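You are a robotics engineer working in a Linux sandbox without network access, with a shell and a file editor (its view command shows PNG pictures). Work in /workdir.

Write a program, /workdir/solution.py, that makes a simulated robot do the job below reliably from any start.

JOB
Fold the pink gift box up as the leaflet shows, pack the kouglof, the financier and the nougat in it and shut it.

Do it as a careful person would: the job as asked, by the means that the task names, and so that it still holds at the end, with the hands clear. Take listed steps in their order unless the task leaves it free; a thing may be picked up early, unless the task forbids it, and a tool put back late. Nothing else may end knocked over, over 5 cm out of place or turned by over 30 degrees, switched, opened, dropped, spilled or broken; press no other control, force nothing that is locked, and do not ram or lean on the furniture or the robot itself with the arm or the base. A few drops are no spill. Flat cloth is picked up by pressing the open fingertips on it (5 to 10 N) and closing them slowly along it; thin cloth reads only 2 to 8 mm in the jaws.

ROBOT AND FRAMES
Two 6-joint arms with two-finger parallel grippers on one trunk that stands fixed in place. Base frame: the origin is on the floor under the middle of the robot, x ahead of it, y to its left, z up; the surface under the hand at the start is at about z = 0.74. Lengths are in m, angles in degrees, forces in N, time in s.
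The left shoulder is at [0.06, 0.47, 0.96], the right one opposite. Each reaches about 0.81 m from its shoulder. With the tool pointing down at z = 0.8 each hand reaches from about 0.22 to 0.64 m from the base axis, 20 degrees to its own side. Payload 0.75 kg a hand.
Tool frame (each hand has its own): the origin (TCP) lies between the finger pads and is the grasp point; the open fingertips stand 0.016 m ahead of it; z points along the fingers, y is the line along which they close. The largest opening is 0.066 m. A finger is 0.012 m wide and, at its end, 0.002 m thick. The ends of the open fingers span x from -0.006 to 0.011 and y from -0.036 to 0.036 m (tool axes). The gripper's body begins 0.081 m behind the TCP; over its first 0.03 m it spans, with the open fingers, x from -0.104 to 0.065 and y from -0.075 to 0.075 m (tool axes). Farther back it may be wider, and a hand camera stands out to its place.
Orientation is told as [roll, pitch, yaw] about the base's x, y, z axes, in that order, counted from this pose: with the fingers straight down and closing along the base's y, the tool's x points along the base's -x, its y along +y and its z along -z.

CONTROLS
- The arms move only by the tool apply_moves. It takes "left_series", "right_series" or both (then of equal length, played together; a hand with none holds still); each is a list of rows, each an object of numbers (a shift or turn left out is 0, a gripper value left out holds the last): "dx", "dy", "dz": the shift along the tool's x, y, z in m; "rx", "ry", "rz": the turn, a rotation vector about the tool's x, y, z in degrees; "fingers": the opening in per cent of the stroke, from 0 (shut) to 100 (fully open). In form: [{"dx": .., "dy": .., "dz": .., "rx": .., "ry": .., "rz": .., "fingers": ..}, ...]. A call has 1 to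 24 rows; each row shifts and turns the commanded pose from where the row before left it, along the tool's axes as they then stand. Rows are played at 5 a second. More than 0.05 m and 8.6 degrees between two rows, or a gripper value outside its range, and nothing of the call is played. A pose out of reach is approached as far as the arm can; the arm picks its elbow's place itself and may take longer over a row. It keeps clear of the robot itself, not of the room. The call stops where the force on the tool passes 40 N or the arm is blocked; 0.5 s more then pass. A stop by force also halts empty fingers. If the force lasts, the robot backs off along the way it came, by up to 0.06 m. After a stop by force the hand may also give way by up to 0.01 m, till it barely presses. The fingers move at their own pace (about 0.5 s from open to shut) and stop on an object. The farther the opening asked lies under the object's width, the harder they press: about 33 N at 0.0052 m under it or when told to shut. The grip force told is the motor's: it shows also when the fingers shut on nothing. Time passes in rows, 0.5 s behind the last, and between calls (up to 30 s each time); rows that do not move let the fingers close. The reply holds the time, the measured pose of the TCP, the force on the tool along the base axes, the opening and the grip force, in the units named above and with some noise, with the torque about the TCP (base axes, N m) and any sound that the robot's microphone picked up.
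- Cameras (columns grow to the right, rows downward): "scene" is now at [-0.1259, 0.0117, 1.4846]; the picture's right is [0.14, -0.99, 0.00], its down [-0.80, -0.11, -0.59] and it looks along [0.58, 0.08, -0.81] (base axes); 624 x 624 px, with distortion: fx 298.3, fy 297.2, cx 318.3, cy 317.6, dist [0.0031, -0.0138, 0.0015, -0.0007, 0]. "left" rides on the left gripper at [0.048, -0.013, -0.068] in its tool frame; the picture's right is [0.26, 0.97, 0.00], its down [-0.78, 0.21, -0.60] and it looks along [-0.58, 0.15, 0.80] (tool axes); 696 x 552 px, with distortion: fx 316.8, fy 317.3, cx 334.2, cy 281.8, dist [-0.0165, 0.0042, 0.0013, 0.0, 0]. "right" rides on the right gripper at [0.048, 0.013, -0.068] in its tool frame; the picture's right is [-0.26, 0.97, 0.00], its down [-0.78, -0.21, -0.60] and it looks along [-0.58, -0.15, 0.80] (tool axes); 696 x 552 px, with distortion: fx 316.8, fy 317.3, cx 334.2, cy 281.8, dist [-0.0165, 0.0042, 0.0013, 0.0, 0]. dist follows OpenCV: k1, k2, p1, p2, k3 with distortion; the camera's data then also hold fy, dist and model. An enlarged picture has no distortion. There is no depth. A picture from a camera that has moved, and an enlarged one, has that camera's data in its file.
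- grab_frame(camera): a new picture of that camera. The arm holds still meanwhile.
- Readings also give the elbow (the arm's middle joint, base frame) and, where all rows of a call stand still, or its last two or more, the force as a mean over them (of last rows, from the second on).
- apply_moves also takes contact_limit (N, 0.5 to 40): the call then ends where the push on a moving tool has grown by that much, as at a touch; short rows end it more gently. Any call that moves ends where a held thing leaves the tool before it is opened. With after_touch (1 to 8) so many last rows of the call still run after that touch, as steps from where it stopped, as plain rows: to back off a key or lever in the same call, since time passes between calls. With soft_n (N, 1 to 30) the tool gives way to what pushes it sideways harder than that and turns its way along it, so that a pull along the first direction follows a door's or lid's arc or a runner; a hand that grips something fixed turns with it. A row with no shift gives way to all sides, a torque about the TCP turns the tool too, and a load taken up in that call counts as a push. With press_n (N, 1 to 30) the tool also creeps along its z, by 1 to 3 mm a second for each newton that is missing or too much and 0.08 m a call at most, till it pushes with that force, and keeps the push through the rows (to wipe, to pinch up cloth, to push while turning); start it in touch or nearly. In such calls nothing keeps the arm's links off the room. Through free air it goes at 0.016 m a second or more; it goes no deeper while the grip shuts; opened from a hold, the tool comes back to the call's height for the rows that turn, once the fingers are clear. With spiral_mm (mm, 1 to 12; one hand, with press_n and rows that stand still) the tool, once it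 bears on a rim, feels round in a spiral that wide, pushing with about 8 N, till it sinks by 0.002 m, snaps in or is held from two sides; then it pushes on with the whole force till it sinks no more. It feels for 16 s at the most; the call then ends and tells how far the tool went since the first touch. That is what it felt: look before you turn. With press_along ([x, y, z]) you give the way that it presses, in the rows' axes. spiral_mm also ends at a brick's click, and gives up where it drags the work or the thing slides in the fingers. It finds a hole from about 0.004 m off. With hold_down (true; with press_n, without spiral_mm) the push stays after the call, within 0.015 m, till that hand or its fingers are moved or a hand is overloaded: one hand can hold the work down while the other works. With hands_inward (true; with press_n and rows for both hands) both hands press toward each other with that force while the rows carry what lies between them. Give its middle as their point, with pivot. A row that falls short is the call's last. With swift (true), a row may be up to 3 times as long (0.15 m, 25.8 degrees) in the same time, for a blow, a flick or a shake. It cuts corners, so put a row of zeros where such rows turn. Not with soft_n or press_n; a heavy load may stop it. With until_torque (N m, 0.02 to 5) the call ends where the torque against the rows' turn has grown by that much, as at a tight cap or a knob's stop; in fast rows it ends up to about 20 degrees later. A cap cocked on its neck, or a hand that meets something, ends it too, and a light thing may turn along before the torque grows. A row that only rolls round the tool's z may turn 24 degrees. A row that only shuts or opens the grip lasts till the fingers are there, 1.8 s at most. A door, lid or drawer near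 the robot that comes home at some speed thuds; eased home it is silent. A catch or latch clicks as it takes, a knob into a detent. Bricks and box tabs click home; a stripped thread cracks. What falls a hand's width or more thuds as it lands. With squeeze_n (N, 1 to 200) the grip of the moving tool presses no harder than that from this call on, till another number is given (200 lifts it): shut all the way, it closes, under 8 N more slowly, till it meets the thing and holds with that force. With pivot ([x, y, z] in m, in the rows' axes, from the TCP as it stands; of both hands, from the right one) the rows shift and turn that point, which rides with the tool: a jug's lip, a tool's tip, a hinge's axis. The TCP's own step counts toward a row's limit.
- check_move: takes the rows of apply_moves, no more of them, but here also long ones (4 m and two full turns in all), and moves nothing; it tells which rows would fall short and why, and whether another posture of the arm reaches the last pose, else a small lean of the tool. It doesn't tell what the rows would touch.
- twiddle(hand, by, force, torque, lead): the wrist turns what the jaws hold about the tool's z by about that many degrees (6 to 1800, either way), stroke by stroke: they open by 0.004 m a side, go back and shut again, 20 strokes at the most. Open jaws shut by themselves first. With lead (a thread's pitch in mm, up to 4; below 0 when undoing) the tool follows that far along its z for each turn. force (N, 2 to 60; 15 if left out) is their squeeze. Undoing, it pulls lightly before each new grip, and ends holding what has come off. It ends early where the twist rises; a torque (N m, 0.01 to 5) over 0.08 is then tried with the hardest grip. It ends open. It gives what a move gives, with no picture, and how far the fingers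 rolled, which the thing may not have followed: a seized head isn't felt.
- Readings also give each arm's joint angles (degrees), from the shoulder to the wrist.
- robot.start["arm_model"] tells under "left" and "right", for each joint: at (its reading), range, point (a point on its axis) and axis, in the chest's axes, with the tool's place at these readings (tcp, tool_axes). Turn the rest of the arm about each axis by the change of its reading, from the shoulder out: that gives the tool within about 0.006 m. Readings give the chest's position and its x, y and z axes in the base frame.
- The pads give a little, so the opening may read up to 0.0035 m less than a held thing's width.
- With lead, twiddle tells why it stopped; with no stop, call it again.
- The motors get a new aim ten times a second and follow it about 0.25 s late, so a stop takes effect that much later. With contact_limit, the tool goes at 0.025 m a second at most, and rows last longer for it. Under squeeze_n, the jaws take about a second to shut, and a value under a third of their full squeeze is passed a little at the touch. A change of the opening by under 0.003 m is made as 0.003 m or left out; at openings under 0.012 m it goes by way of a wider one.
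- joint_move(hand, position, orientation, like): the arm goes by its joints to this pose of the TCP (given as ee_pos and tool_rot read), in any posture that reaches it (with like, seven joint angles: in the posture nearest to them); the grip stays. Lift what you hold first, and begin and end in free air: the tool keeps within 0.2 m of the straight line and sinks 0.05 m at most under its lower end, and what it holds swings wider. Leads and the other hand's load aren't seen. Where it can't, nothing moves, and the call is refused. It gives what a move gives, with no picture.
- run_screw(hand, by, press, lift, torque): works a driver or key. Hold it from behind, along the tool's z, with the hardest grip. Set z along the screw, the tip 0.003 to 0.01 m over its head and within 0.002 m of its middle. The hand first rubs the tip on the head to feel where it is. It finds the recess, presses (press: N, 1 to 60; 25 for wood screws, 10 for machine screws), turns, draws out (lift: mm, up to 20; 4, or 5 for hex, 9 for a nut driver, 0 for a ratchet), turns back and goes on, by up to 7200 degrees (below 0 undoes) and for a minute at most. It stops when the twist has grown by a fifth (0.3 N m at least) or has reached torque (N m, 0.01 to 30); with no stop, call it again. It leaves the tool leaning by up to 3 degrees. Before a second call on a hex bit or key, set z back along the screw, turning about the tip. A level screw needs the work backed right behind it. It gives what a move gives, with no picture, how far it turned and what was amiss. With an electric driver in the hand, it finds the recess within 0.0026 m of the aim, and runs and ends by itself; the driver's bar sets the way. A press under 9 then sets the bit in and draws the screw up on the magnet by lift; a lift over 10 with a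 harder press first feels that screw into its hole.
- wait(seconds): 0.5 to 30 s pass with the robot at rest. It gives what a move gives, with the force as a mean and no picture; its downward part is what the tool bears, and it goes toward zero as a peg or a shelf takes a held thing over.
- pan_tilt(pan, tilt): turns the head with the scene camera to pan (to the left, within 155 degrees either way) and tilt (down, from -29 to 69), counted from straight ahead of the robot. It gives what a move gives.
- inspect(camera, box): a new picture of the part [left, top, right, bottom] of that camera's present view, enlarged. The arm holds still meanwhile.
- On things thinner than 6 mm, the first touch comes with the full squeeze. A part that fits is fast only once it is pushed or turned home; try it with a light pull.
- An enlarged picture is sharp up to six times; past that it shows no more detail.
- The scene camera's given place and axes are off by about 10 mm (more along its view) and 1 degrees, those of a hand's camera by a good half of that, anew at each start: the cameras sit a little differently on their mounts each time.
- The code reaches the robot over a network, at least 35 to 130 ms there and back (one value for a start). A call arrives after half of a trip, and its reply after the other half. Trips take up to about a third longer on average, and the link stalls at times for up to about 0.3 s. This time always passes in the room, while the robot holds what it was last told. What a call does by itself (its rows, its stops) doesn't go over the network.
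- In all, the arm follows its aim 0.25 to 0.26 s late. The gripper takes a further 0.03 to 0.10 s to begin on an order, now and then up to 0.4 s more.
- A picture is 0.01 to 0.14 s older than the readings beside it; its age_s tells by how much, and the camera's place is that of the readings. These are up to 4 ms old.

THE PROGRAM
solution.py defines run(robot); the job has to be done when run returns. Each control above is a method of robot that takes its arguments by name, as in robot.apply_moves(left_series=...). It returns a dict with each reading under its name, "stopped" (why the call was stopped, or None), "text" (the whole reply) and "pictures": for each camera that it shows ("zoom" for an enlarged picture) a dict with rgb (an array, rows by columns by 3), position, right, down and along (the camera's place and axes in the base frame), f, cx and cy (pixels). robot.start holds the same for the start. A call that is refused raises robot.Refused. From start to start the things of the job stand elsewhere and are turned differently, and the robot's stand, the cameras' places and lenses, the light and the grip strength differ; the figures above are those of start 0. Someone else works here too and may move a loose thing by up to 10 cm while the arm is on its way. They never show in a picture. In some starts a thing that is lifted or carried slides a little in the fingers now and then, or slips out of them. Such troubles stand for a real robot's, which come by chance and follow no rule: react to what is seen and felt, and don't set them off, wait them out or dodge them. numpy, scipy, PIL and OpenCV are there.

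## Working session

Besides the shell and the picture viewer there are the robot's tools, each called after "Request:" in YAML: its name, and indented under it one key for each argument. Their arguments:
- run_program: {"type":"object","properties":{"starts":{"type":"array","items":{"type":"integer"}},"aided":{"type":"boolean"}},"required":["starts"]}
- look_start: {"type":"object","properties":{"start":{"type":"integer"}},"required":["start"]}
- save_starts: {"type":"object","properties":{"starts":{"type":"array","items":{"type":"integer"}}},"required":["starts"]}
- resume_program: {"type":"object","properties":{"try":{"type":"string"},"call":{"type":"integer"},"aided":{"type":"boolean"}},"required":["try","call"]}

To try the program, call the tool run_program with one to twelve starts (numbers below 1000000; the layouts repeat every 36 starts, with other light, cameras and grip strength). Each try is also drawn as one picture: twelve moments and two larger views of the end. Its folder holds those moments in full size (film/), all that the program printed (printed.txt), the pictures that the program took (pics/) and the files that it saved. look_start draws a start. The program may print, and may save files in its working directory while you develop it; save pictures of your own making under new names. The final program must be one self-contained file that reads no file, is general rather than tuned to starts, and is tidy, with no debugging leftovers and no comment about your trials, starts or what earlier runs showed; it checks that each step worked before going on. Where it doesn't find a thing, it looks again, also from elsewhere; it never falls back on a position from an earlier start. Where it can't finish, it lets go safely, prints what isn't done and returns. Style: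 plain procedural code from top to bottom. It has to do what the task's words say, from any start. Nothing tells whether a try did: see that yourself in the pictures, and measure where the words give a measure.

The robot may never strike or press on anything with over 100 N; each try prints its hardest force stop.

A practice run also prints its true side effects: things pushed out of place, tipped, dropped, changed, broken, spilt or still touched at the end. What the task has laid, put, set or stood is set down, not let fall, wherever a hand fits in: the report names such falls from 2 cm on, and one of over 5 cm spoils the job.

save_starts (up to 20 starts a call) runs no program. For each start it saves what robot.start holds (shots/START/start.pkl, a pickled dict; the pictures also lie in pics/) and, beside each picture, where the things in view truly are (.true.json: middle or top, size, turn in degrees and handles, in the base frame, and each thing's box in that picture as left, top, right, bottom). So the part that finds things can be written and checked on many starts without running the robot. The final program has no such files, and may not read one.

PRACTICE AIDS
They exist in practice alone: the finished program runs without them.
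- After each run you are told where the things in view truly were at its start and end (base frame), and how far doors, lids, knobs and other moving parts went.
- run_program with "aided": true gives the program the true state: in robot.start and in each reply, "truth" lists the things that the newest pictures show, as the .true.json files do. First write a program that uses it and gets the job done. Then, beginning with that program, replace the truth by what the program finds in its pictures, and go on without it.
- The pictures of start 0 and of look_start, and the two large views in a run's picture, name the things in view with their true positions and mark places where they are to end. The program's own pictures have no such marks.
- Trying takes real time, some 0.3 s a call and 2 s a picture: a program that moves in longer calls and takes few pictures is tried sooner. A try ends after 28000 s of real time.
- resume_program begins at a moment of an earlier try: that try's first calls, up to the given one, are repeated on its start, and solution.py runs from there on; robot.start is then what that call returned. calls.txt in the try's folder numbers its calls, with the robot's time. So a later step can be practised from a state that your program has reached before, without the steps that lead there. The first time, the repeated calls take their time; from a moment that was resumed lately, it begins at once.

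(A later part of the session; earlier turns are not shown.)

```bash
cd /workdir/src; cat cz_room.py d_ops.py
```

```text
# ---------------------------------------------------------------- room for the hands

HAND_BLOCKS = np.array([((-34, -75, -116), (27, 75, -97)), ((-108, -21, -151), (-34, 21, -112)),
                        ((28, -23, -100), (66, 23, -60)), ((-35, -35, -250), (35, 35, -116)),
                        ((-25, -30, -97), (22, 30, -60))], float)
HAND_POINTS = np.concatenate([list(itertools.product(*[np.linspace(a, b, 2 + int((b - a) / 22)) for a, b in zip(*block)]))
                              for block in HAND_BLOCKS] + [[(0, 0, -depth) for depth in range(20, 60, 10)]])
PLATFORM = vec(170, 833)  # the front and the top of the robot's stand


def panel_points(number, panel, spacing=9):
    outline = panel.outline[:, :2].astype(np.float32)
    grid = itertools.product(*[np.arange(low + 4, high, spacing) for low, high in zip(outline.min(0), outline.max(0))])
    inside = [(u, v, CARD / 2) for u, v in grid if cv2.pointPolygonTest(outline, (float(u), float(v)), False) > 0]
    return np.array(inside + list(BORDER_POINT[BORDER_PANEL == number]))


PANEL_POINTS = {name: panel_points(number, panel) for number, (name, panel) in enumerate(PANELS.items())}


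def box_points(folds=None, ignore=()):
    placed = placements({**state.box, **(folds or {})})
    return np.concatenate([PANEL_POINTS[name] @ axes.T + shift for name, (axes, shift) in placed.items()
                           if name not in ignore])


def hand_points(pose):
    return pose[0] + HAND_POINTS @ pose[1].T


def distance_to_hand(waypoint, points, tips=0):
    """How near the points come to the hand, leaving out the fingers' last `tips` mm."""
    local = (points - waypoint.pose[0]) @ waypoint.pose[1]
    local = local[np.sum((local + 120 * Z) ** 2, axis=1) < 170 ** 2]
    depth, opening = -local[:, 2], OPEN if waypoint.opening is None else waypoint.opening
    taper = np.clip(depth, 0, 71)
    fingers = np.column_stack([np.abs(local[:, 0] + taper / 20) - TIP_HALF_WIDTH - 0.31 * taper,
                               np.abs(np.abs(local[:, 1]) - opening / 2 - 1 - taper / 5) - 1 - taper / 5,
                               np.maximum(tips - depth, depth - 97)])
    outside = np.concatenate([np.maximum(HAND_BLOCKS[:4, :1] - local, local - HAND_BLOCKS[:4, 1:]), [fingers]])
    return np.min(np.linalg.norm(np.maximum(outside, 0), axis=2) + np.minimum(outside.max(2), 0), initial=40)


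def distance_to_cake(waypoint, points):
    """How near the points come to a cake in the fingers."""
    if not state.carrying:
        return np.inf
    apart = points - waypoint.pose[0]
    return np.maximum(np.hypot(*apart.T[:2]) - 34, np.abs(apart[:, 2] - 7) - 12).min()


def margins(hand, waypoint, cloud, tips, apart=True):
    """What is left to the joints' limits and to all that the hand might hit; 15 is ample."""
    q = np.nan_to_num(inverse(hand, waypoint.pose) - state.arms[hand].offset, nan=-200)
    body = hand_points(waypoint.pose)
    commanded = hand_points(forward(hand, q + state.arms[hand].offset + deflection(hand, q, waypoint.push))) if waypoint.push.any() else body
    other = hand_points(state.arms["left" if hand == "right" else "right"].aim)
    joints = np.minimum(q - JOINT_LOW, JOINT_HIGH - q) * (1, 2, 1, 1, 1, 1)
    joints[2] = min(joints[2], (UPPER_ARM + FOREARM) * (1 - cos((q[2] - ELBOW_SET) / 2)))
    room = np.r_[joints,
                 np.maximum(commanded[:, 0] - PLATFORM[0], commanded[:, 2] - PLATFORM[1]).min() - 12,
                 body[:, 2].min() - TABLE - 5,
                 distance_to_hand(waypoint, state.obstacles, tips) - 6]
    return np.r_[room, distance_to_hand(waypoint, other) - 12 if apart else 40,
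                 min(distance_to_hand(waypoint, cloud, tips) * 1.2, distance_to_cake(waypoint, cloud))]


def strain(hand, waypoints, cloud, tips=22, moved=()):
    """Zero for waypoints with ample room; it grows as they come near a limit or a thing.

    If the box goes along with the last waypoints, `moved` holds its points for each of them.
    """
    clouds = [cloud] * (len(waypoints) - len(moved)) + list(moved)
    least = np.min([margins(hand, waypoint, points, tips, points is cloud) for waypoint, points in zip(waypoints, clouds)], axis=0)
    jumps = np.diff([inverse(hand, waypoint.pose) for waypoint in waypoints], axis=0)
    return (np.sum(np.maximum(15 - least, 0) ** 2)
            + 1000 * (np.any(least[:6] < (0, 0, 0, 40, 6, 0)) or np.any(np.abs(jumps) > 140)))


def easiest(hand, plan, *choices, ignore=(), folds=None, way=()):
    """The choices for which plan(*choices) gives the waypoints with the most room; earlier ones are preferred.

    If the box goes along with the last waypoints, `way` holds its place for each of them.
    """
    cloud, moved = box_points(folds, ignore), [box_points(dict(zip(("x", "y", "yaw"), stop)), ignore) for stop in way]
    options, best = list(itertools.product(*choices)), (np.inf, None)
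    for rank, option in enumerate(options):
        toll = 8 * rank / len(options) + 40 * ((plan.__code__, option) in state.bad_choices)
        if toll < best[0]:
            best = min(best, (toll + strain(hand, plan(*option), cloud, moved=moved), option))
    state.choices.append((plan.__code__, best[1]))
    return best[1]


def travel(hand, goal):
    """Go to a waypoint through free air, over or around whatever is in the way."""
    anchor(hand)
    state.arms[hand].sag = np.zeros(6)
    start, cloud, routes = here(hand), box_points(), []
    for rise, toward, bow in ((0, 0, 0), (0, 40, 0), (0, 0, 60), (0, 0, 120), (40, 0, 0), (40, 0, 100), (50, 50, 0),
                              (100, 0, 0), (100, 100, 0), (150, 60, 0), (170, 170, 0), (230, 0, 0)):
        top = max(start.pose[0][2], goal.pose[0][2]) + rise
        way = [key(k.pose[0] + Z * (top - k.pose[0][2]) * (rise > 0) + vec(-0.3, 0.4 * HANDS[hand], 0) * toward
                   * (k.pose[0][0] > 300), k.pose[1], goal.opening) for k in (start, goal)]
        if bow:
            point, axes = forward(hand, np.nan_to_num(inverse(hand, way[0].pose) + inverse(hand, way[1].pose)) / 2)
            way.insert(1, key((point[0] - bow, point[1], top), axes, goal.opening))
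        if all(reachable(hand, k.pose) for k in (*way, goal)):
            rows = [row for a, b in zip([start] + way, way + [goal]) for row in joint_rows(hand, a, b)] or [goal]
            routes.append((strain(hand, rows, cloud, 0) + 2 * len(rows), len(routes), rows))
    if not routes:
        raise Trouble("the %s arm does not reach %s" % (hand, np.round(goal.pose[0])))
    play({hand: min(routes)[2]})


# ---------------------------------------------------------------- touching the box

TIP_HALF_WIDTH = 6.25


def stance(azimuth, tilt, camera):
    """Tool axes in the box frame: the shaft leans by `tilt` toward `azimuth`, and the camera is toward the azimuth `camera`."""
    shaft = along(*direction(azimuth, tilt))
    return tool_axes(shaft, np.cross(-shaft, along(*direction(camera, 90))))


def backed(goal, length=0, height=0):
    """The waypoint drawn back along the tool and lifted."""
    return key(goal.pose[0] - goal.pose[1][:, 2] * length + Z * height, goal.pose[1], goal.opening)


def arrive(hand, goal, length=0, height=90):
    """Go to a waypoint at the box; unless the box is held, see first that it is still in its place."""
    travel(hand, backed(goal, length, height))
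    if not state.holds:
        before = place()
        look()
        if spread_of(place() - before) > 10:
            raise Trouble("the box has been moved")
    move(hand, goal, step=20)
    settle(hand)


def lean(hand, newtons):
    """Make the fingertips press down with this force; it is built up from below, since easing off misleads the reading."""
    arm, drop, push = state.arms[hand], 0, 0.6 * newtons
    for _ in range(8):
        move(hand, key(arm.aim[0] - Z * drop, arm.aim[1], None, -Z * push), step=4)
        missing = newtons - (force(hand)[2] - arm.idle)
        if missing < 0.1 * newtons:
            return
        more = np.clip(newtons - 2 - push, 0, 0.6 * missing)
        drop, push = 2.5 if missing > 0.85 * newtons else (0.6 * missing - more) / 4.5, push + more
    if missing > 0.5 * newtons:
        raise Trouble("the %s hand finds no hold" % hand)


def insist(hand, limit=12):
    """Push harder until the hand, held back by the card, has come to its waypoint."""
    arm = state.arms[hand]
    (point, axes), push, extra = arm.aim, arm.push, 0
    for _ in range(3):
        short = (point - actual(hand)[0]) @ unit(push)
        if short < 1 or extra == limit:
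            return
        extra = min(limit, extra + 1.2 * short)
        move(hand, key(point + extra * unit(push), axes, None, push), step=4)


def touching(point, axes):
    """The waypoint at which the shut fingertips just touch a point from above."""
    return key(point + Z * TIP_HALF_WIDTH * abs(axes[2, 0]), axes, 0)


def press(hand, touch, newtons):
    """Set the shut fingertips down and lean on them."""
    arrive(hand, backed(touch, 0, 8), 70, 10)
    state.arms[hand].idle = force(hand)[2]
    state.holds[hand] = None
    move(hand, touch, step=4)
    lean(hand, newtons)
    state.arms[hand].held_at = actual(hand)[0]


def clear_hands():
    """Let go of the box and take both hands aside."""
    for hand in list(state.holds):
        move(hand, backed(here(hand), 0, 14), step=7)
        del state.holds[hand]
        move(hand, backed(here(hand), 65, 15))
    for hand in sorted(HANDS, key=lambda hand: -state.arms[hand].aim[0][2]):
        if distance(state.arms[hand].aim, park_key(hand).pose, 10, 10) > 1:
            travel(hand, park_key(hand))


def holding(hand, spot):
    """Whether a hand has been set on this spot of the box and still presses there."""
    arm = state.arms[hand]
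    return (state.holds.get(hand) == spot and force(hand)[2] - arm.idle > 12
            and np.linalg.norm(actual(hand)[0] - arm.held_at) < 5)


def hold(hand, u, v, newtons, *stances, ignore=()):
    """Press the box on the table at a point of its floor, so that the other hand can work."""
    if holding(hand, (u, v)):
        return
    clear_hands()
    look()

    def plan(*how):
        touch = touching(at(u, v, CARD), stance(*how))
        return [key(*backed(touch, 0, 3).pose, 0, -Z * newtons), backed(touch, 70, 18)]

    press(hand, touching(at(u, v, CARD), stance(*easiest(hand, plan, *stances, ignore=ignore))), newtons)
    state.holds[hand] = u, v
    look()


def drag(way, follow):
    """Slide the box along a way under the fingertips that press on it; each hand makes its share `follow` of the turn."""
    way = np.concatenate([np.linspace(a, b, 2 + int(spread_of(b - a) / 11))[1:] for a, b in zip(way, way[1:])])
    paths = {}
    for hand in state.holds:
        arm = state.arms[hand]
        track = carried(key((*actual(hand)[0][:2], arm.aim[0][2]), arm.aim[1], 0), way, -arm.push[2], follow[hand])
        paths[hand] = track + [track[-1], key(*track[-1].pose, 0, arm.push * Z)]
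    play(paths)
    state.box.update(zip(("x", "y", "yaw"), way[-1]))
    look()


def slide(goal, spots):
    """Slide the box to a new place; `spots` gives, for each hand that is to press on it, the points (u, v) to choose from."""
    clear_hands()
    look()
    way, follow = route(goal), {}
    for hand, points in spots.items():
        def touch(point, azimuth, tilt, camera):
            return touching(at(*point, CARD), stance(azimuth if hand == "right" else 180 - azimuth, tilt, camera))

        def plan(share, *how):
            return [backed(touch(*how), 70, 18)] + carried(backed(touch(*how), 0, 3), way[::4], 22, share)

        on_table = [point for point in points if at(*point, 0)[0] > state.front_edge] or points[-1:]
        stances = ((30, 40, 20, 46), (-90, 90)) if hand == "right" else ((15, 25, 5), (-90, 90, 180, 225, 135))
        follow[hand], *how = easiest(hand, plan, (1, 0.3), on_table, (-20, 10, -45, 35), *stances, way=way[::4])
        press(hand, touch(*how), 22)
    look()
    drag(np.r_[[place()], way[1:]], follow)
    if len(spots) > 1 and spread_of(goal - place()) > 22:
        drag(np.array([place(), goal]), follow)
    clear_hands()
    look()


def crease_frame(name, offset, camera, side=0, spin=0):
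    """A function that gives waypoints in a plane across the crease between the floor and a wall.

    It takes a point (outward, up) from the crease, the elevation of the hand's shaft
    over the outward direction, and which tip is there: -1 inner, 1 outer, 0 both.
    The shaft leans out of that plane by `side`, toward the side where the camera is.
    """
    panel = PANELS[name]
    outward, aside = along(*panel.outward), along(*direction(camera, 90))
    origin = at(*(panel.hinge[:2] + np.abs(panel.outward[1::-1]) * offset), CARD / 2)
    sign = np.sign(tool_axes(Z, outward)[:, 0] @ aside)

    def waypoint(place, elevation, opening, tip=0, push=(0, 0), width=None):
        shaft = outward * cos(elevation) + Z * sin(elevation)
        across = outward * sin(elevation) - Z * cos(elevation)
        point = (origin + outward * place[0] + Z * place[1] - across * tip * (width or opening) / 2
                 + shaft * TIP_HALF_WIDTH * abs(sin(side)))
        return key(point, tool_axes(shaft * cos(side) + aside * sin(side), sign * across) @ turn(Z, spin), opening,
                   outward * push[0] + Z * push[1])

    return waypoint


def polar(radius, angle):
    return radius * vec(cos(angle), sin(angle))


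def steps(start, end, size):
    return np.linspace(start, end, math.ceil(abs(end - start) / size) + 1)[1:]


def chain_point(*links):
    """The end of a chain of panels, each given by its length and its angle to the one before."""
    return sum(polar(length, angle) for (length, _), angle in zip(links, np.cumsum([a for _, a in links])))


def rest(seconds):
    call("wait", seconds=seconds)
```

```bash
cd /workdir/src; cat e_fold.py
```

```text
# ---------------------------------------------------------------- folding

LID_PARTS = ("lid", "flap", "left wing", "right wing")


def level(hand, w, edge, reach, shove):
    """Press both open fingertips down, the outer one on the table; return the elevation and depth at which both bear."""
    def outer_share():
        axis = np.cross(w((1, 0), 90, 0).pose[0] - w((0, 0), 90, 0).pose[0], Z)
        return 1000 * np.array(state.reading[hand + "_moment"]) @ axis / (OPEN / 2)

    arrive(hand, w((edge + 5, 8), 86, OPEN, 1))
    idle, depth = outer_share(), -2
    move(hand, w((edge + 5, 0.5), 86, OPEN, 1), w((edge + 5, 0.5), 86, OPEN, 1, (0, -2)),
         *[w((reach, 0.5), 86, OPEN, 1, (-shove, -n)) for n in (3, 6, 9, 12, 14, 16, 18)], step=3)
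    for elevation in np.arange(86, 91, 0.5):
        move(hand, w((reach, -1.5 - depth), elevation, OPEN, 1, (-shove, -20)), step=3)
        if outer_share() - idle < -0.4 * force(hand)[2] < -6:
            break
        depth += np.clip((23 - force(hand)[2]) / 4, 0, 2) - (force(hand)[2] > 32)
    return elevation, depth


def tip_up(hand, name, frame, edge, top=130):
    """Pinch a flat panel between its edge and the card behind its crease, and tip it so that its edge stays off the table.

    If the other hand holds the box, the outer finger is first drawn against the edge, which gives it a deeper bite.
    """
    w = crease_frame(*frame)
    reach, shove = (edge - 2, 4) if state.holds else (edge + 5, 0)
    heel, span = reach - OPEN, edge - reach + OPEN
    elevation, depth = level(hand, w, edge, reach, shove)
    move(hand, *[w((heel, 1.5 - depth), elevation, 49, -1, (-shove, -21), span)] * 4, step=2, squeeze_n=18)
    for elevation in np.arange(94, top + 1, 4):
        move(hand, w((heel, 2 - depth), elevation, 47, -1, (-shove, -21 - shove / 2), span - 2), angle=3)
        if gap(hand) < 48.5:
            break
        if elevation in (98, top):
            rest(4)
        depth += np.clip((24 - force(hand)[2]) / 8, -1, 1)
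    held = gap(hand)
    move(hand, w((heel, 2), elevation, held, -1), w((heel, 9), elevation, OPEN, -1, width=held), squeeze_n=200)
    move(hand, w((heel, 30), elevation, OPEN, -1), w((heel, 50), 90, OPEN, -1))
    state.box[name] = 20
    look({name: (0, 36)})


def lift_lid():
    """Hook the flap's edge, pinch the lid and swing it up, which sets the back wall well off the table."""
    w, flap = crease_frame("back", 0, 180), state.box["flap"]
    edge = chain_point((157.5, 0), (51.8, flap))

    def hooked(share):
        elevation = 78 - 25 * share
        tip = chain_point((57.8, 28 * share), (99.7, 20 * share), (51.8, flap + 6 * share))
        return w(tip - polar(edge[1] + 8 * share, elevation), elevation, OPEN, 1, (-2, 0.5))

    def pinched(back, lid, opening, newtons=0, reach=83, tip=0):
        point = chain_point((57.8, back), (reach, lid)) + polar(1.5 * tip, back + lid - 90)
        return w(point, back + lid, opening, tip, polar(newtons, back + lid + 90))

    arrive("left", w((edge[0] + 10, 4), 78, OPEN, 1), 0, 45)
    move("left", w((edge[0] + 8, 0), 78, OPEN, 1), w((edge[0] - 4, 0), 78, OPEN, 1, (-2, 0)), step=4)
    move("left", *[hooked(share) for share in steps(0, 1, 0.05)])
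    move("left", pinched(28, 20, OPEN, 2, 113, 1), pinched(28, 20, OPEN, 2, 83, 1), step=8)
    move("left", pinched(28, 20, 3, 0, 83, 1), *[pinched(28, 20, 0)] * 3)
    if gap("left") < 0.8:
        raise Trouble("the lid is not between the fingers")
    move("left", *[pinched(back, lid, 0, newtons, 97) for back, lid, newtons in ((60, 14, 3), (80, 12, 4), (100, 10, 5))],
         step=12, angle=5)
    rest(4)
    move("left", pinched(75, 5, 0, 1, 97), pinched(50, 4, 0, 0, 97), step=20)
    move("left", pinched(50, 4, 50, 0, 97), w(polar(228, 52), 62, 50))
    state.box.update(back=48, lid=5)
    look({"back": (0, 75), "lid": (-15, 30), "flap": (0, 36)})


def overfold_back():
    """Reach in behind the lid, down to the back wall, and push that wall over."""
    w, back = crease_frame("back", 0, 180), max(state.box["back"], 46)
    entry = min(48, state.box["back"] + 0.7 * state.box["lid"] - 4)

    def behind(radius, angle, elevation, newtons=0, frame=w):
        return frame(polar(radius, angle) + polar(3.5, angle - 90), elevation, 45, -1, polar(newtons, angle + 90))

    def plan(offset, elevation):
        aside = crease_frame("back", offset, 180)
        return [behind(228, entry + 4, elevation + 2, 0, aside), behind(226, entry, elevation, 0, aside),
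                behind(192, entry, elevation - 2, 0, aside), behind(165, 62, 60, 1), behind(135, 74, 56, 2)]

    keys = plan(*easiest("left", plan, (0, -30), (64, 70, 76), ignore=LID_PARTS))
    travel("left", keys[0])
    move("left", *keys[1:], behind(110, 78, 52, 2), w(polar(57.8, back) + (9, 28), 52, 40, -1), step=20)
    move("left", w(polar(57.8, back) + (5, 5), 52, 40, -1), behind(47, back + 10, 54, 3), step=6)
    move("left", *[behind(46, a, np.interp(a, (60, 95, 147), (55, 58, 63)), np.interp(a, (60, 95, 147), (4, 5, 12)))
                   for a in steps(back + 10, 147, 5)], step=5)
    insist("left")
    rest(11)
    move("left", behind(50, 120, 60, 3), behind(50, 95, 58), behind(55, 75, 55), step=10)
    move("left", backed(here("left"), 130))
    clear_hands()
    state.box.update({"back": 86, "lid": -24, "flap": 14, "left back ear": -21, "right back ear": -21})
    look({"back": (30, 100), "lid": (-45, 15), "flap": (-10, 36), "left back ear": (-45, 0), "right back ear": (-45, 0)})


def fold_front():
    """Hook the front wall's edge with the outer finger and fold the wall over."""
    start = state.box["front"]

    def plan(offset, side):
        w = crease_frame("front", offset, 0, side)

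        def hooked(angle):
            depth = np.interp(angle, (20, 50), (start, 15))
            tip = polar(57.3, angle) - polar(depth, 78) if angle < 78 else polar(57.3 - depth, angle)
            return w(tip + polar(1.5, angle - 90), np.interp(angle, (90, 145), (78, 66)),
                     np.interp(angle, (50, 90), (OPEN, 40)), 1,
                     polar(np.interp(angle, (20, 45, 90, 147), (3, 4, 6, 9)), max(angle, 55) + 90))

        entry = [w((66, 5), 78, OPEN, 1), w((64, 0), 78, OPEN, 1, (0, -1)), w((52, 0), 78, OPEN, 1, (-2, 0))]
        return (entry if start < 40 else [hooked(start - 20)] * 3) + [hooked(angle) for angle in steps(start, 147, 4)]

    keys = plan(*easiest("left", lambda *how: plan(*how)[::4], (55, 45, 35), (-8, 0, -16, 8, -24), ignore=["front"]))
    arrive("left", keys[0], 0, 70)
    move("left", *keys[1:3], step=3)
    move("left", *keys[3:], step=5)
    insist("left")
    rest(11)
    move("left", *[key(*k.pose, k.opening) for k in keys[-2:-18:-3]])
    move("left", backed(here("left"), 40))
    state.box.update({"front": 87, "left front ear": -14, "right front ear": -14})
    look({"front": (0, 100), "left front ear": (-24, 3), "right front ear": (-24, 3)}, {"left front ear": 0, "right front ear": 0})


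def fold_ear(hand, wall):
    """Poke an ear round into the box with the shut fingertips."""
    name, out, front = hand + " " + wall + " ear", -HANDS[hand], 1 if wall == "front" else -1
    start = state.box[name]

    def behind(angle, how, clear=0, newtons=0):
        axes, shift = placements({**state.box, name: angle})[name]
        azimuth, swerve, tilt, camera = how
        azimuth = front * (swerve * angle / 140 - azimuth)
        return key(shift + axes @ vec(out * 141, -front * 70, -4 - clear),
                   stance(azimuth if out > 0 else 180 - azimuth, tilt, camera), 0, axes[:, 2] * newtons)

    how = easiest(hand, lambda *how: [behind(start, how, 17)] + [behind(angle, how) for angle in (50, 100, 140)],
                  (25, 10, -5), (25, 50, 0), (38, 30, 46, 20), range(0, 360, 45), ignore=[name])
    arrive(hand, behind(start, how, 17), 60, 0)
    move(hand, *[behind(a, how, 0, np.interp(a, (0, 140), (1, 3))) for a in steps(start, 140, 8)], step=6)
    rest(9)
    move(hand, *[behind(a, how) for a in steps(140, 85, 12)], behind(80, how, 8))
    move(hand, backed(here(hand), 60))
    state.box[name] = 85
    look({wall: (55, 100), name: (-30, 115)})


def side_frame(hand, plan, spins=(0,)):
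    """The frame across a side wall's crease in which the hand has most room for plan(frame)."""
    def frame(camera, lean, spin):
        return crease_frame(hand + " outer", -4 - lean / 3, camera, -lean * np.sign(camera), spin)

    strip = [hand + part for part in (" outer", " top", " inner", " front ear", " back ear")]
    return frame(*easiest(hand, lambda *how: plan(frame(*how)), (90, -90), (8, 0, 16, 24, -8), spins, ignore=strip))


def raise_side(hand):
    """Hook the side strip's end with the outer finger and bend the strip up."""
    edge = chain_point((65, 0), (55.8, state.box[hand + " inner"]))[0]

    def plan(w):
        return [w((edge + 9, 4), 66, OPEN, 1), w((edge + 7, 0), 66, OPEN, 1), w((edge - 9, 0), 66, OPEN, 1, (-2, 0))] + [
            w(polar(radius, angle), 66 - angle / 6, np.interp(angle, (35, 80), (OPEN, 45)), 1, polar(3, max(angle, 50) + 90))
            for radius, angle in ((104, 8), (95, 20), (85, 35), (76, 50), (72, 65), (72, 80), (72, 91))]

    w = side_frame(hand, plan)
    keys = plan(w)
    arrive(hand, keys[0], 0, 60)
    move(hand, *keys[1:], step=6)
    rest(5)
    move(hand, w(polar(72, 70), 53, 45, 1), w(polar(80, 42), 55, 45, 1), step=10)
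    move(hand, backed(here(hand), 70))
    state.box.update({hand + " outer": 38, hand + " top": 1, hand + " inner": 38})
    look({hand + " outer": (0, 60), hand + " inner": (0, 70)})


def square_back(hand):
    """Pinch an ear and use it as a lever to stand the sagging back wall upright."""
    name, out, start = hand + " back ear", -HANDS[hand], state.box["back"]

    def spot(angle, ear):
        axes, shift = placements({**state.box, "back": angle, name: ear})[name]
        return shift + axes @ vec(out * 134, 78, CARD / 2), axes

    def plan(slant, sign):
        def pinched(angle, opening, newtons=0, ear=97):
            point, axes = spot(angle, ear)
            return key(point, tool_axes(axes @ vec(out * sin(slant), cos(slant), 0), sign * axes[:, 2]), opening,
                       newtons * unit(spot(angle + 1, ear)[0] - point))

        # The ear is turned well in first, so that its corner comes down on the floor and not on the side wall.
        return [backed(pinched(start, 30, 0, 90), 55), pinched(start, 30, 0, 90), pinched(start, 0),
                *[pinched(94, 0, 12)] * 2, pinched(88, 0), pinched(88, 24, 0, 92)]

    keys = plan(*easiest(hand, plan, (20, 10, 30, 0, 45), (1, -1), ignore=[name]))
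    arrive(hand, keys[0], 0, 20)
    move(hand, keys[1], step=15)
    grip(hand, 15)
    move(hand, *keys[2:5], step=3, angle=4)
    rest(8)
    move(hand, *keys[5:], keys[6], backed(keys[6], 70), step=15, squeeze_n=200)
    state.box["back"] = 87
    look({"back": (70, 95), hand + " outer": (0, 60)})


def crease_top(hand):
    """Stand a side wall up, and fold its narrow top down with the ends of the shut fingers."""
    outer, top = state.box[hand + " outer"], state.box[hand + " top"]

    def plan(w):
        def behind(angle, newtons):
            return w(polar(np.interp(angle, (outer, 92), (63, 68.5)), angle) - polar(6.25, 136), 46, 0, 0, polar(newtons, angle + 90))

        def pressed(angle, wall, elevation, newtons, heading):
            ridge = chain_point((58.1, wall), (6.9, max(top, angle)))
            return w(ridge + polar(1.6, elevation), elevation, 0, 0, polar(newtons, heading))

        return [behind(outer - 12, 0), *[behind(angle, 3) for angle in np.linspace(outer, 92, 4)],
                *[pressed(*how) for how in ((0, 90, 46, 10, 220), (15, 90, 46, 22, 222), (35, 90, 55, 25, 232),
                                            (55, 90, 68, 24, 252), (70, 88, 80, 24, 268), (92, 87, 92, 27, 270))]]

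    w = side_frame(hand, plan, (90, -90, 60, -60))
    keys = plan(w)
    arrive(hand, keys[0], 50, 0)
    move(hand, *keys[1:5], step=6)
    settle(hand, 1.2, along(1, 0, 0))
    move(hand, *[k for k in keys[5:-1] for _ in range(2)], step=3, angle=3)
    settle(hand, 1.5, Z)
    move(hand, keys[-1], keys[-1], step=3, angle=3)
    insist(hand, 4)
    rest(6)
    move(hand, w((-3, 63), 90, 0), w((10, 100), 80, 0), step=10)
    state.box.update({hand + " outer": 53, hand + " top": 53})
    look({hand + " outer": (20, 85), hand + " top": (0, 80)})


def roll_over(hand):
    """Roll a side wall's inner half over the ears, squeeze it until its tab is over the slot, and stroke it down."""
    def plan(w):
        def rolled(angle, reach, elevation):
            tip = vec(-6, 59) + polar(reach, angle) + polar(1.5, angle - 90)
            return w(tip, elevation, (1 - tip[0]) / sin(elevation), -1, polar(3, angle + 90) - (4, 0))

        rolling = [w((62, 30), 42, OPEN, 1), *[w(polar(48, a), 42, OPEN, 1, polar(2.5, a + 90)) for a in (48, 68)],
                   w((1, 46), 46, 60, 1, (-4, 0)),
                   *[rolled(*how) for how in ((180, 28, 55), (200, 28, 60), (220, 30, 68), (235, 34, 79), (245, 42, 88))]]
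        return (rolling if state.box[hand + " outer"] < 80 else [w((-3.5, 70), 90, 36)]) + [w((1.5, 11), 90, 28, 1, (-2, 0))]

    w = side_frame(hand, plan)
    keys = plan(w)
    arrive(hand, keys[0], 50, 0)
    move(hand, *keys[1:], step=5, angle=4)
    move(hand, *[w((1.5, 11), 90, opening, 1, (0, 1)) for opening in (20, 14, 10) for _ in range(3)],
         *[w((-3.5, 11), 90, 0)] * 4, squeeze_n=20)
    move(hand, *[w((-3.5, 11), 90, 0)] * 4, *[w((-3.5, 7), 90, 0, 0, (0, -12))] * 7, step=1.5, squeeze_n=5)
    move(hand, w((-3.5, 7), 90, 14), w((-3.5, 7), 90, 26), w((-3.5, 80), 90, 26), w((10, 110), 80, 26), squeeze_n=200)
    parts = [hand + part for part in (" outer", " top", " inner")]
    state.box.update(zip(parts, (90, 80, 99)))
    look({parts[0]: (40, 92)}, dict(zip(parts, (52, 46, 68))))


def click_home(hand):
    """Press on a side wall's top until its tab is in the slot."""
    def plan(w):
        return [w((-6, 72), 86, 0), w((-6, 62), 86, 0), *[w((-6, 58), 86, 0, 0, (0, -n)) for n in (8, 16, 22, 22)]]

    w = side_frame(hand, plan, (90, -90, 60, -60))
    keys = plan(w)
    arrive(hand, keys[0], 30, 0)
    move(hand, *keys[1:], step=3)
    move(hand, keys[1], w((0, 100), 80, 0), step=12)
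    state.box.update({hand + " top": 86, hand + " inner": 93})
    look({hand + " outer": (40, 92)})


def wing_frame(hand, slant, sign):
    """A function that gives waypoints at a wing's crease, for a hand that slants from that crease by `slant`.

    It takes the front fingertip's place (outward, forward), the angle by which the jaws are turned
    forward about the crease, and the opening.
    """
    out = -HANDS[hand]
    axes, shift = placements(state.box)["lid"]
    origin, outward, upward, ahead = shift + axes @ vec(out * 97.3, 168, CARD / 2), out * axes[:, 0], axes[:, 1], axes[:, 2]

    def waypoint(place, angle, opening, push=(0, 0)):
        along_jaws, across = outward * cos(angle) + ahead * sin(angle), ahead * cos(angle) - outward * sin(angle)
        return key(origin + outward * place[0] + ahead * place[1] - across * opening / 2,
                   tool_axes(along_jaws * sin(slant) + upward * cos(slant), sign * across), opening,
                   outward * push[0] + ahead * push[1])

    return waypoint


def bend_wing(hand):
    """Take a wing of the lid loosely between the fingers and turn it forward, as far as the arm reaches."""
    start = state.box[hand + " wing"]

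    def plan(top, *how):
        w = wing_frame(hand, *how)

        def straddled(angle, opening):
            return w(polar(16, angle) + polar(opening / 2, angle + 90), angle, opening)

        return [straddled(start, 44), *[straddled(angle, 8) for angle in (start, *steps(start, top, 12))],
                straddled(0.7 * top, 8), straddled(0.57 * top, 30)]

    how = easiest(hand, plan, (92, 80), (45, 35, 60), (1, -1), ignore=[hand + " wing"])
    keys = plan(*how)
    arrive(hand, keys[0], 60, 0)
    move(hand, *keys[1:-2], step=8)
    rest(2)
    move(hand, *keys[-2:], backed(keys[-1], 60))
    state.box[hand + " wing"] = 0.6 * (how[0] - 17)
    look({hand + " wing": (0, 80)})


def pinch_wing(hand):
    """Roll a bent wing over onto the lid and pinch it there, so that it stays folded."""
    start = state.box[hand + " wing"]

    def plan(*how):
        w = wing_frame(hand, *how)

        def rolled(angle, reach):
            tip = polar(reach, angle) + polar(1.5, angle - 90) + (4, 0)
            return w(tip, 0, tip[1] + 2.5, polar(3, angle + 90) * (1, 0))

        return [w((58, 10), 0, 14), w((38, 12), 0, 14.5), rolled(start, 33),
                *[rolled(angle, 35) for angle in steps(start, 160, 15)], w((-32, 1), 0, 2)]

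    keys = plan(*easiest(hand, plan, (60, 50, 70, 40), (1, -1), ignore=[hand + " wing", "lid"]))
    arrive(hand, keys[0], 40, 0)
    move(hand, *keys[1:6], step=6)
    move(hand, *keys[6:], step=6, squeeze_n=12)
    rest(8)
    move(hand, *[key(*k.pose, k.opening) for k in keys[-2:-8:-1]], backed(keys[-7], 70), squeeze_n=200)
    state.box[hand + " wing"] = 100
    look({hand + " wing": (0, 125)})


def bend_flap(hand):
    """Take the lid's flap loosely between the fingers and turn it forward."""
    lid, start = state.box["back"] + state.box["lid"], state.box["flap"]

    def plan(offset, camera, side):
        w = crease_frame("back", offset, camera, side)

        def straddled(leaning, angle, opening):
            return w(vec(0, 57.8) + chain_point((99.7, leaning), (16, angle)), leaning + angle, opening)

        return [straddled(lid, start, 44), straddled(lid, start, 8),
                *[straddled(np.interp(angle, (start, 75), (lid, 42)), angle, 8) for angle in steps(start, 108, 12)],
                straddled(55, 72, 8), straddled(62, 58, 30)]

    keys = plan(*easiest(hand, plan, (10, -20, -50), (180, 0), (0, 15, -15), ignore=LID_PARTS))
    arrive(hand, keys[0], 60, 0)
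    move(hand, *keys[1:6], step=8)
    move(hand, *keys[6:-2], step=8)
    rest(2)
    move(hand, *keys[-2:], backed(keys[-1], 60))
    state.box.update(lid=-25, flap=47)
    look({"lid": (-50, 10), "flap": (0, 80)})
```

```bash
cd /workdir/src; cat f_pack.py g_job.py
```

```text
# ---------------------------------------------------------------- carrying, packing and shutting

PLACES = {"financier": (-53, 11), "kouglof": (-2, 13), "nougat": (51, 15)}
LIKENESS = {"financier": 0.8, "kouglof": 0.6, "nougat": 0.84}


def grip(hand, newtons):
    """Shut the fingers gently until they hold what is between them."""
    state.arms[hand].opening = 0
    move(hand, *[here(hand)] * 4, squeeze_n=newtons)


def carry(goal):
    """Pinch the front wall and slide the box to a new place."""
    clear_hands()
    look({"front": (65, 98)})
    way = route(goal)

    def plan(u, tilt, camera):
        pinch = key(at(u, -51.5 - 32 * cos(state.box["front"]), 32), stance(180, tilt, camera), 0)
        return [backed(pinch, 0, 55)] + carried(pinch, way[::2])

    keys = plan(*easiest("left", plan, (-40, 40), (0, 15), (180, 0), ignore=["front"], way=way[::2]))[1:]
    arrive("left", key(*keys[0].pose, 34), 0, 55)
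    grip("left", 12)
    if gap("left") < 0.8:
        raise Trouble("the front wall is not between the fingers")
    move("left", *keys[1:], keys[-1], step=12, angle=4)
    state.box.update(zip(("x", "y", "yaw"), goal))
    move("left", *[key(*keys[-1].pose, 24)] * 2, key(keys[-1].pose[0] + Z * 70, keys[-1].pose[1], 24), squeeze_n=200)
    clear_hands()
    look()


def inside_box(foot):
    """Whether a cake's foot is on the box's floor."""
    u, v, _ = (foot - at(0, 0, 0)) @ turn(Z, state.box["yaw"])
    return abs(u) < 95 and abs(v) < 48


def find_cake(name):
    """Look for a cake with the head camera: where it was last seen, on the dish, and then all around."""
    centre = state.dish.mean(0)
    last = state.cakes[name].foot if name in state.cakes else centre
    around = [(vec(x, y, 0), 120) for x in (340, 540) for y in (-300, -100, 100, 300)]
    for near, reach in ((last, 110), (centre, 130), (at(0, 0, 0), 120), *around):
        near = vec(*near[:2], DISH_TOP)
        view = close_up(rectangle(near, 2 * reach, 2 * reach, 0), 40)
        cake = match_cake(view, name, match_cake(view, name, near, reach).foot, 8)
        if cake.quality > LIKENESS[name]:
            state.cakes[name] = cake
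            return cake
    raise Trouble("the %s is not in sight" % name)


def cake_points(name):
    cake, (length, width, height) = state.cakes[name], CAKES[name]
    points = np.concatenate([filled(cake.foot + Z * z, length, width, cake.yaw, 6) for z in (height / 2, height)])
    return points[np.hypot(*(points - cake.foot).T[:2]) < (24 if name == "kouglof" else 40)]


def cake_key(foot, azimuth, tilt, flip, opening):
    """The waypoint at which the fingers are around a cake that stands on `foot`."""
    shaft = direction(azimuth, tilt)
    return key(foot + Z * (4 + TIP_HALF_WIDTH * sin(tilt)) - 7 * shaft * (1, 1, 0),
               tool_axes(shaft, flip * direction(azimuth + 90, 90)), opening)


def plan_cake(name):
    """The waypoints at the cake and at its place in the box that leave the hand most room."""
    cake, width, cloud = state.cakes[name], CAKES[name][1], box_points()
    others = np.concatenate([cake_points(other) for other in state.cakes if other != name] + [np.zeros((0, 3))])

    def best(point, azimuths, tilt, flip, openings):
        keys = [cake_key(point, azimuth, tilt, flip, min(OPEN, width + more)) for azimuth in azimuths for more in openings]
        costs = [strain("right", [k, backed(k, 0, 35), backed(k, 0, 70)], cloud, 12)
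                 + 8 * max(0, 5 - distance_to_hand(k, others)) ** 2 - k.opening for k in keys]
        return min(costs), keys[int(np.argmin(costs))]

    grips = cake.yaw + np.arange(0, 360, {"financier": 180, "kouglof": 30, "nougat": 90}[name])
    options = [(a + b + tilt / 2, taken, given) for tilt in range(6, 39, 4) for flip in (1, -1)
               for a, taken in [best(cake.foot, grips, tilt, flip, (20, 14, 9))]
               for b, given in [best(at(*PLACES[name], CARD + 1), state.box["yaw"] + vec(-90, -80, -100, -70), tilt, flip, (7,))]]
    return min(options, key=lambda option: option[0])[1:]


def hover_over(name):
    """Bring the right hand over a cake, going by its own camera; return the waypoints for taking and for giving."""
    for _ in range(3):
        taken, given = plan_cake(name)
        travel("right", backed(key(*taken.pose, OPEN), 0, 50))
        settle("right")
        view, planned = photograph("right"), state.cakes[name]
        for other, known in state.cakes.items():
            near = match_cake(view, other, known.foot, 14)
            far = match_cake(view, other, match_cake(view, other, known.foot, 110).foot, 8)
            cake = near if near.quality > far.quality - 0.1 else far
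            if cake.quality > LIKENESS[other] - 0.12 * (cake is near):
                state.cakes[other] = cake
        if state.cakes[name] is planned:
            raise Trouble("the %s is not under the hand" % name)
        if np.linalg.norm(state.cakes[name].foot - planned.foot) < 15:
            return plan_cake(name)
    raise Trouble("the %s does not keep its place" % name)


def set_down(goal):
    """Lower the cake in the right hand to a waypoint and let go of it."""
    shut = key(*goal.pose, 0)
    travel("right", backed(shut, 0, 76))
    settle("right")
    move("right", backed(shut, 0, 8), step=12)
    settle("right")
    move("right", shut, step=4)
    state.carrying, state.arms["right"].opening = None, goal.opening
    move("right", goal, goal, goal)
    move("right", backed(goal, 0, 76), step=15, squeeze_n=200)


def pack(name):
    """Take a cake and set it down in the box."""
    hand, width = "right", CAKES[name][1]
    taken, given = hover_over(name)
    travel(hand, backed(taken, 0, 35))
    settle(hand)
    move(hand, taken, step=12)
    settle(hand)
    move(hand, *[key(*taken.pose, width + 8)] * 2)
    grip(hand, 2.5)
    rest(0.5)
    if gap(hand) < 14:
        raise Trouble("the %s is not between the fingers" % name)
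    state.carrying = SimpleNamespace(width=gap(hand), origin=taken)
    given.opening = min(OPEN, max(given.opening, gap(hand) + 7))
    move(hand, backed(here(hand), 0, 45), step=12)
    set_down(given)
    state.cakes[name].foot = at(*PLACES[name], CARD + 1)


def hold_wall():
    """Press the box on the table at the top of its right wall, clear of the lid's way."""
    if holding("right", "wall"):
        return
    clear_hands()
    look()
    point = at(100, -15, 61)
    how = easiest("right", lambda *how: [key(point + Z * 5, stance(*how), 0)], (0, -15), (50, 56, 44), (0, 180),
                  folds={"lid": 20}, ignore=["right top", "right outer", "right inner", "right wing"])
    press("right", touching(point, stance(*how)), 20)
    state.holds["right"] = "wall"
    look()


def look_at_lid():
    """See from the side how the lid stands; from above, a lid that is ajar looks like a shut one."""
    def plan(azimuth, tilt):
        axes = stance(azimuth, tilt, azimuth)
        return [key(at(-70, 0, 75) - axes @ vec(-50, 0, 140), axes, OPEN)]

    clear_hands()
    travel("left", plan(*easiest("left", plan, (185, 200, 170), (45, 38, 30)))[0])
    look({"lid": (-50, 93), "flap": (0, 110)}, {"lid": 50, "flap": 42}, {"lid": 88, "flap": 92}, camera="left")


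def shut_lid():
    """Bring the lid down by its flap, which the front fingertip steers in behind the front wall."""
    lid, flap = state.box["back"] + state.box["lid"] - 90, state.box["flap"]

    def plan(offset, side, camera):
        w = crease_frame("back", offset, 180, side, camera)

        def on_flap(lid, flap, elevation, newtons=0, clear=0):
            point = vec(0, 57.8) + chain_point((99.7, 90 + lid), (36, flap)) + polar(1.5 + clear, lid + flap)
            return w(point, elevation, 60, -1, polar(newtons, 265 + lid))

        def on_lid(lid, reach, newtons):
            return w(vec(0, 57.8) + polar(reach, 90 + lid) + polar(1.5, lid), 92, OPEN, 1, (0, -newtons))

        way = ((0, flap + 12, 80, 2), (15, 88, 82, 5), (30, 106, 85, 6), (45, 117, 88, 7))
        return [on_flap(lid, flap, 80, 0, 6), *[on_flap(max(how[0], min(lid, 50) - 5), *how[1:]) for how in way],
                on_flap(55, 122, 92, 8), on_flap(60, 121, 95, 8), on_flap(65, 117, 97, 8),
                on_lid(74, 46, 9), on_lid(82, 50, 10), on_lid(89, 52, 10)]

    keys = plan(*easiest("left", plan, (50, 40, 30), (8, 0, 16), (180, 0), ignore=[*LID_PARTS, "front"]))
    arrive("left", keys[0], 50, 0)
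    move("left", *keys[1:-5], step=6)
    move("left", *keys[-5:-2], step=4)
    move("right", backed(here("right"), 20, 6), backed(here("right"), 60, 20), step=8)
    state.holds.clear()
    move("left", *keys[-2:], keys[-1], step=4)
    move("left", backed(here("left"), 0, 40), step=10)
    state.box.update(lid=60, flap=60)
    look_at_lid()


def press_lid():
    """Press the lid home at its front edge."""
    def touch(*how):
        return touching(at(0, -38, 60), stance(*how))

    press("left", touch(*easiest("left", lambda *how: [backed(touch(*how), 0, 3)], (180,), (8, 16), (180, 0, 90))), 10)
    rest(3)
    look_at_lid()


# ---------------------------------------------------------------- the job

def back_out(hand):
    """Let go of whatever the fingers pinch, and draw the hand back by the first way that is free."""
    start = here(hand)
    start.opening = state.arms[hand].opening = max(start.opening, min(OPEN, gap(hand) + 10) if gap(hand) > 0.8 else 0)
    for length, height in ((70, 15), (30, 60), (50, 0)):
        with contextlib.suppress(Trouble):
            move(hand, *[here(hand)] * 2)
            return move(hand, backed(here(hand), length, height), step=10, squeeze_n=200)


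def withdraw():
    """After a mishap: put back a cake that is still held, and take both hands out of the way."""
    with contextlib.suppress(Trouble):
        if state.carrying:
            set_down(state.carrying.origin)
    state.carrying = None
    for _ in range(3):
        for hand in HANDS:
            if hand not in state.holds and state.arms[hand].aim[0][2] < TABLE + 230:
                back_out(hand)
        with contextlib.suppress(Trouble):
            return clear_hands()
        state.holds.clear()


def keep_place():
    """Bring the box to the place chosen for the present work, unless it is there or its lid is down."""
    for _ in range(3):
        walled = state.box["front"] > 60
        if state.station is None or state.box["lid"] > 35 or spread_of(state.station - place()) < (20 if walled else 33):
            return
        if walled:
            carry(state.station)
        elif state.box["back"] > 15:
            slide(state.station, {"right": [(150, 0), (135, -20), (85, -20)], "left": [(-140, 0), (-85, 0), (-30, -5)]})
        else:
            slide(state.station, {"right": [(150, 0), (125, 75), (85, -20), (70, 130)], "left": [(-60, 60), (-85, 0), (-60, 130)]})


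def work_at(wish, weights=(2, 1, 12), brink=65, reach=660):
    """Choose the box's place for the next steps, as near to a wished one as there is room."""
    state.wish, state.bad_places = (vec(max(wish[0], min(state.front_edge + brink, 400)), *wish[1:]), weights, brink, reach), []
    state.station = station(*state.wish)


def achieve(what, done, step, hinges=None, tries=4, recheck=None):
    """Repeat a step until its result shows, with other stances and at last at another place.

    `hinges` gives the ranges of those that a mishap may leave anywhere.
    """
    for left in range(tries, 0, -1):
        if done():
            return
        if left == 2 and state.wish:
            state.bad_places.append(place())
            state.station = station(*state.wish)
        try:
            state.choices = []
            keep_place()
            step()
            if done():
                return
            clear_hands()
        except (Trouble, state.robot.Refused) as trouble:
            print("While %s: %s." % (what, trouble))
            state.bad_choices += state.choices[-1:]
            withdraw()
        look(hinges, suspects=HINGES)
        if recheck:
            recheck()
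    if not done():
        raise Trouble(what + " did not work")


def bent(name, angle):
    return lambda: state.box[name] > angle


def get_ready():
    """Calibrate both hands and survey the table."""
    calibrate("left")
    survey_table()
    state.front_edge = min(c[:, 0].min() for c in corners(state.box))
    if np.hypot(*(at(150, 0, 0) - shoulder("right"))[:2]) > 660 or at(150, 0, 0)[0] < 240:
        goal = station(vec(310, 180, state.box["yaw"]), (1, 1, 50))
        achieve("drawing the blank nearer", lambda: np.hypot(*(goal - place())[:2]) < 30, lambda: slide(goal, {"left": [(0, 35)]}))
    calibrate("right")


def raise_back():
    def hold_floor():
        hold("right", 85, -20, 25, (-15, 0, -30), (46, 40), (-90,))

    def tip_flap():
        hold_floor()
        tip_up("left", "flap", ("back", -20, 180), 209.3)

    def lift():
        achieve("tipping the flap up", bent("flap", 11), tip_flap, {"flap": (0, 36)}, 6)
        hold_floor()
        lift_lid()

    def overfold():
        hold_floor()
        overfold_back()

    work_at((np.clip(state.leaflet - 295, 275, 310), 205, -62), (2, 1, 15), 0, np.inf)
    hinges = {"back": (0, 100), "lid": (-45, 90), "flap": (-25, 36)}
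    achieve("lifting the lid", bent("back", 28), lift, hinges)
    achieve("folding the back wall", bent("back", 76), overfold, hinges)


def raise_front():
    def hold_floor():
        hold("right", 135, 5, 27, (-15, 0, -30), (30, 36, 42, 47), (-90,))

    def fold():
        hold_floor()
        fold_front()

    work_at((380, 160, -107), (4, 1, 9), reach=680)
    for name, frame, *how in (("right inner", ("right outer", -28, -90, 16), 120.8),
                              ("left inner", ("left outer", -28, -90, 16), 120.8),
                              ("front", ("front", -95, 180, 16), 57.3, 126)):
        achieve("tipping the %s wall up" % name, bent(name, 11), lambda: tip_up("left", name, frame, *how), {name: (0, 36)}, 6)
    achieve("folding the front wall", bent("front", 76), fold, {"front": (0, 100)})


def raise_strip(hand):
    """Turn both ears of one side in and bend that side's strip up."""
    def held(step, *how):
        if hand == "right":
            # The fingers stand right behind the front wall, which would else give way before its ear does.
            hold("left", -30, -36, 25, (180,), (8, 14, 20), (0,), ignore=["front"])
        else:
            hold("right", 30, 0, 25, (0, -45, -90), (8, 14, 20, 26), (180, 0, -90, 90))
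        step(hand, *how)

    for wall in ("front", "back"):
        name = "%s %s ear" % (hand, wall)
        achieve("folding the " + name, bent(name, 66), lambda: held(fold_ear, wall), {name: (-30, 105)})
    achieve("raising the %s side" % hand, bent(hand + " outer", 22), lambda: held(raise_side),
            {hand + " outer": (0, 60), hand + " inner": (0, 70)})


def hold_beside(hand):
    """Hold the box so that this hand can work at its side wall."""
    if hand == "right":
        hold("left", -65, -10, 22, (-135, -90, 180), (14, 8, 20), (0, 45, 90, -45))
    else:
        hold("right", 50, -5, 22, (0, -25, -45), (8, 14, 20), (90, 180, -90))


def lock_side(hand):
    """Roll a side wall over the ears until its tab clicks into the floor."""
    def lock():
        if not closed():
            if hand == "right" and state.box["back"] < 84:
                side = "right" if state.box["right inner"] < 55 else "left"
                hold_beside(side)
                square_back(side)
            if state.box[hand + " top"] < 30:
                raise_strip(hand)
            hold_beside(hand)
            crease_top(hand)
            if state.box[hand + " outer"] < 25:
                return
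        hold_beside(hand)
        roll_over(hand)
        if closed():
            click_home(hand)

    clicks, closed = state.clicks, bent(hand + " outer", 80)
    achieve("locking the %s wall" % hand, lambda: state.clicks > clicks and closed(), lock,
            {hand + " outer": (0, 92), hand + " top": (0, 100), hand + " inner": (0, 120)}, 6)
    angles = {hand + " outer": 89.5, hand + " top": 87, hand + " inner": 92, hand + " front ear": 89.5, hand + " back ear": 89.5}
    if state.locked:
        angles.update(front=89.6, back=89.6)
    state.box.update(angles)
    state.locked.update(angles)


def fold_wing(hand):
    def fold():
        if hand == "right":
            hold("left", -20, -8, 22, (-135, 180, -90), (8, 14, 0), (180, 90, 0, -90))
        else:
            hold_beside(hand)
        if state.box[hand + " wing"] < 25:
            bend_wing(hand)
        pinch_wing(hand)

    achieve("folding the %s wing" % hand, bent(hand + " wing", 84), fold, {hand + " wing": (0, 125)})


def pack_cakes():
    def packed():
        clear_hands()
        return all([inside_box(find_cake(name).foot) for name in CAKES])

    def pack_the_rest():
        for name in CAKES:
            if not inside_box(state.cakes[name].foot):
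                pack(name)

    state.cakes, obstacles, state.obstacles = {}, state.obstacles, state.fixtures
    achieve("packing the cakes", packed, pack_the_rest, tries=6)
    state.obstacles = obstacles


def shut_box():
    def tucked():
        return state.box["lid"] > 68

    def tuck():
        hold_wall()
        achieve("bending the flap", lambda: state.box["flap"] > 36 or state.box["lid"] > 20, lambda: (hold_wall(), bend_flap("left")), hinges)
        hold_wall()
        shut_lid()

    hinges = {"lid": (-50, 93), "flap": (0, 100)}
    for _ in range(3):
        achieve("tucking the flap in", tucked, tuck, hinges, recheck=look_at_lid)
        press_lid()
        if state.box["lid"] > 82:
            return
    raise Trouble("the lid does not stay shut")


def run(robot):
    try:
        begin(robot)
        get_ready()
        raise_back()
        raise_front()
        work_at((365, 140, -93))
        raise_strip("right")
        work_at((330, 110, -81))
        lock_side("right")
        work_at((330, 110, -97))
        raise_strip("left")
        lock_side("left")
        fold_wing("left")
        fold_wing("right")
        work_at((315, 50, -42), (1.5, 1.5, 1.5), 35)
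        pack_cakes()
        work_at((335, 110, -85))
        shut_box()
    except (Trouble, robot.Refused) as trouble:
        print("The job is not done: %s." % trouble)
        withdraw()
```

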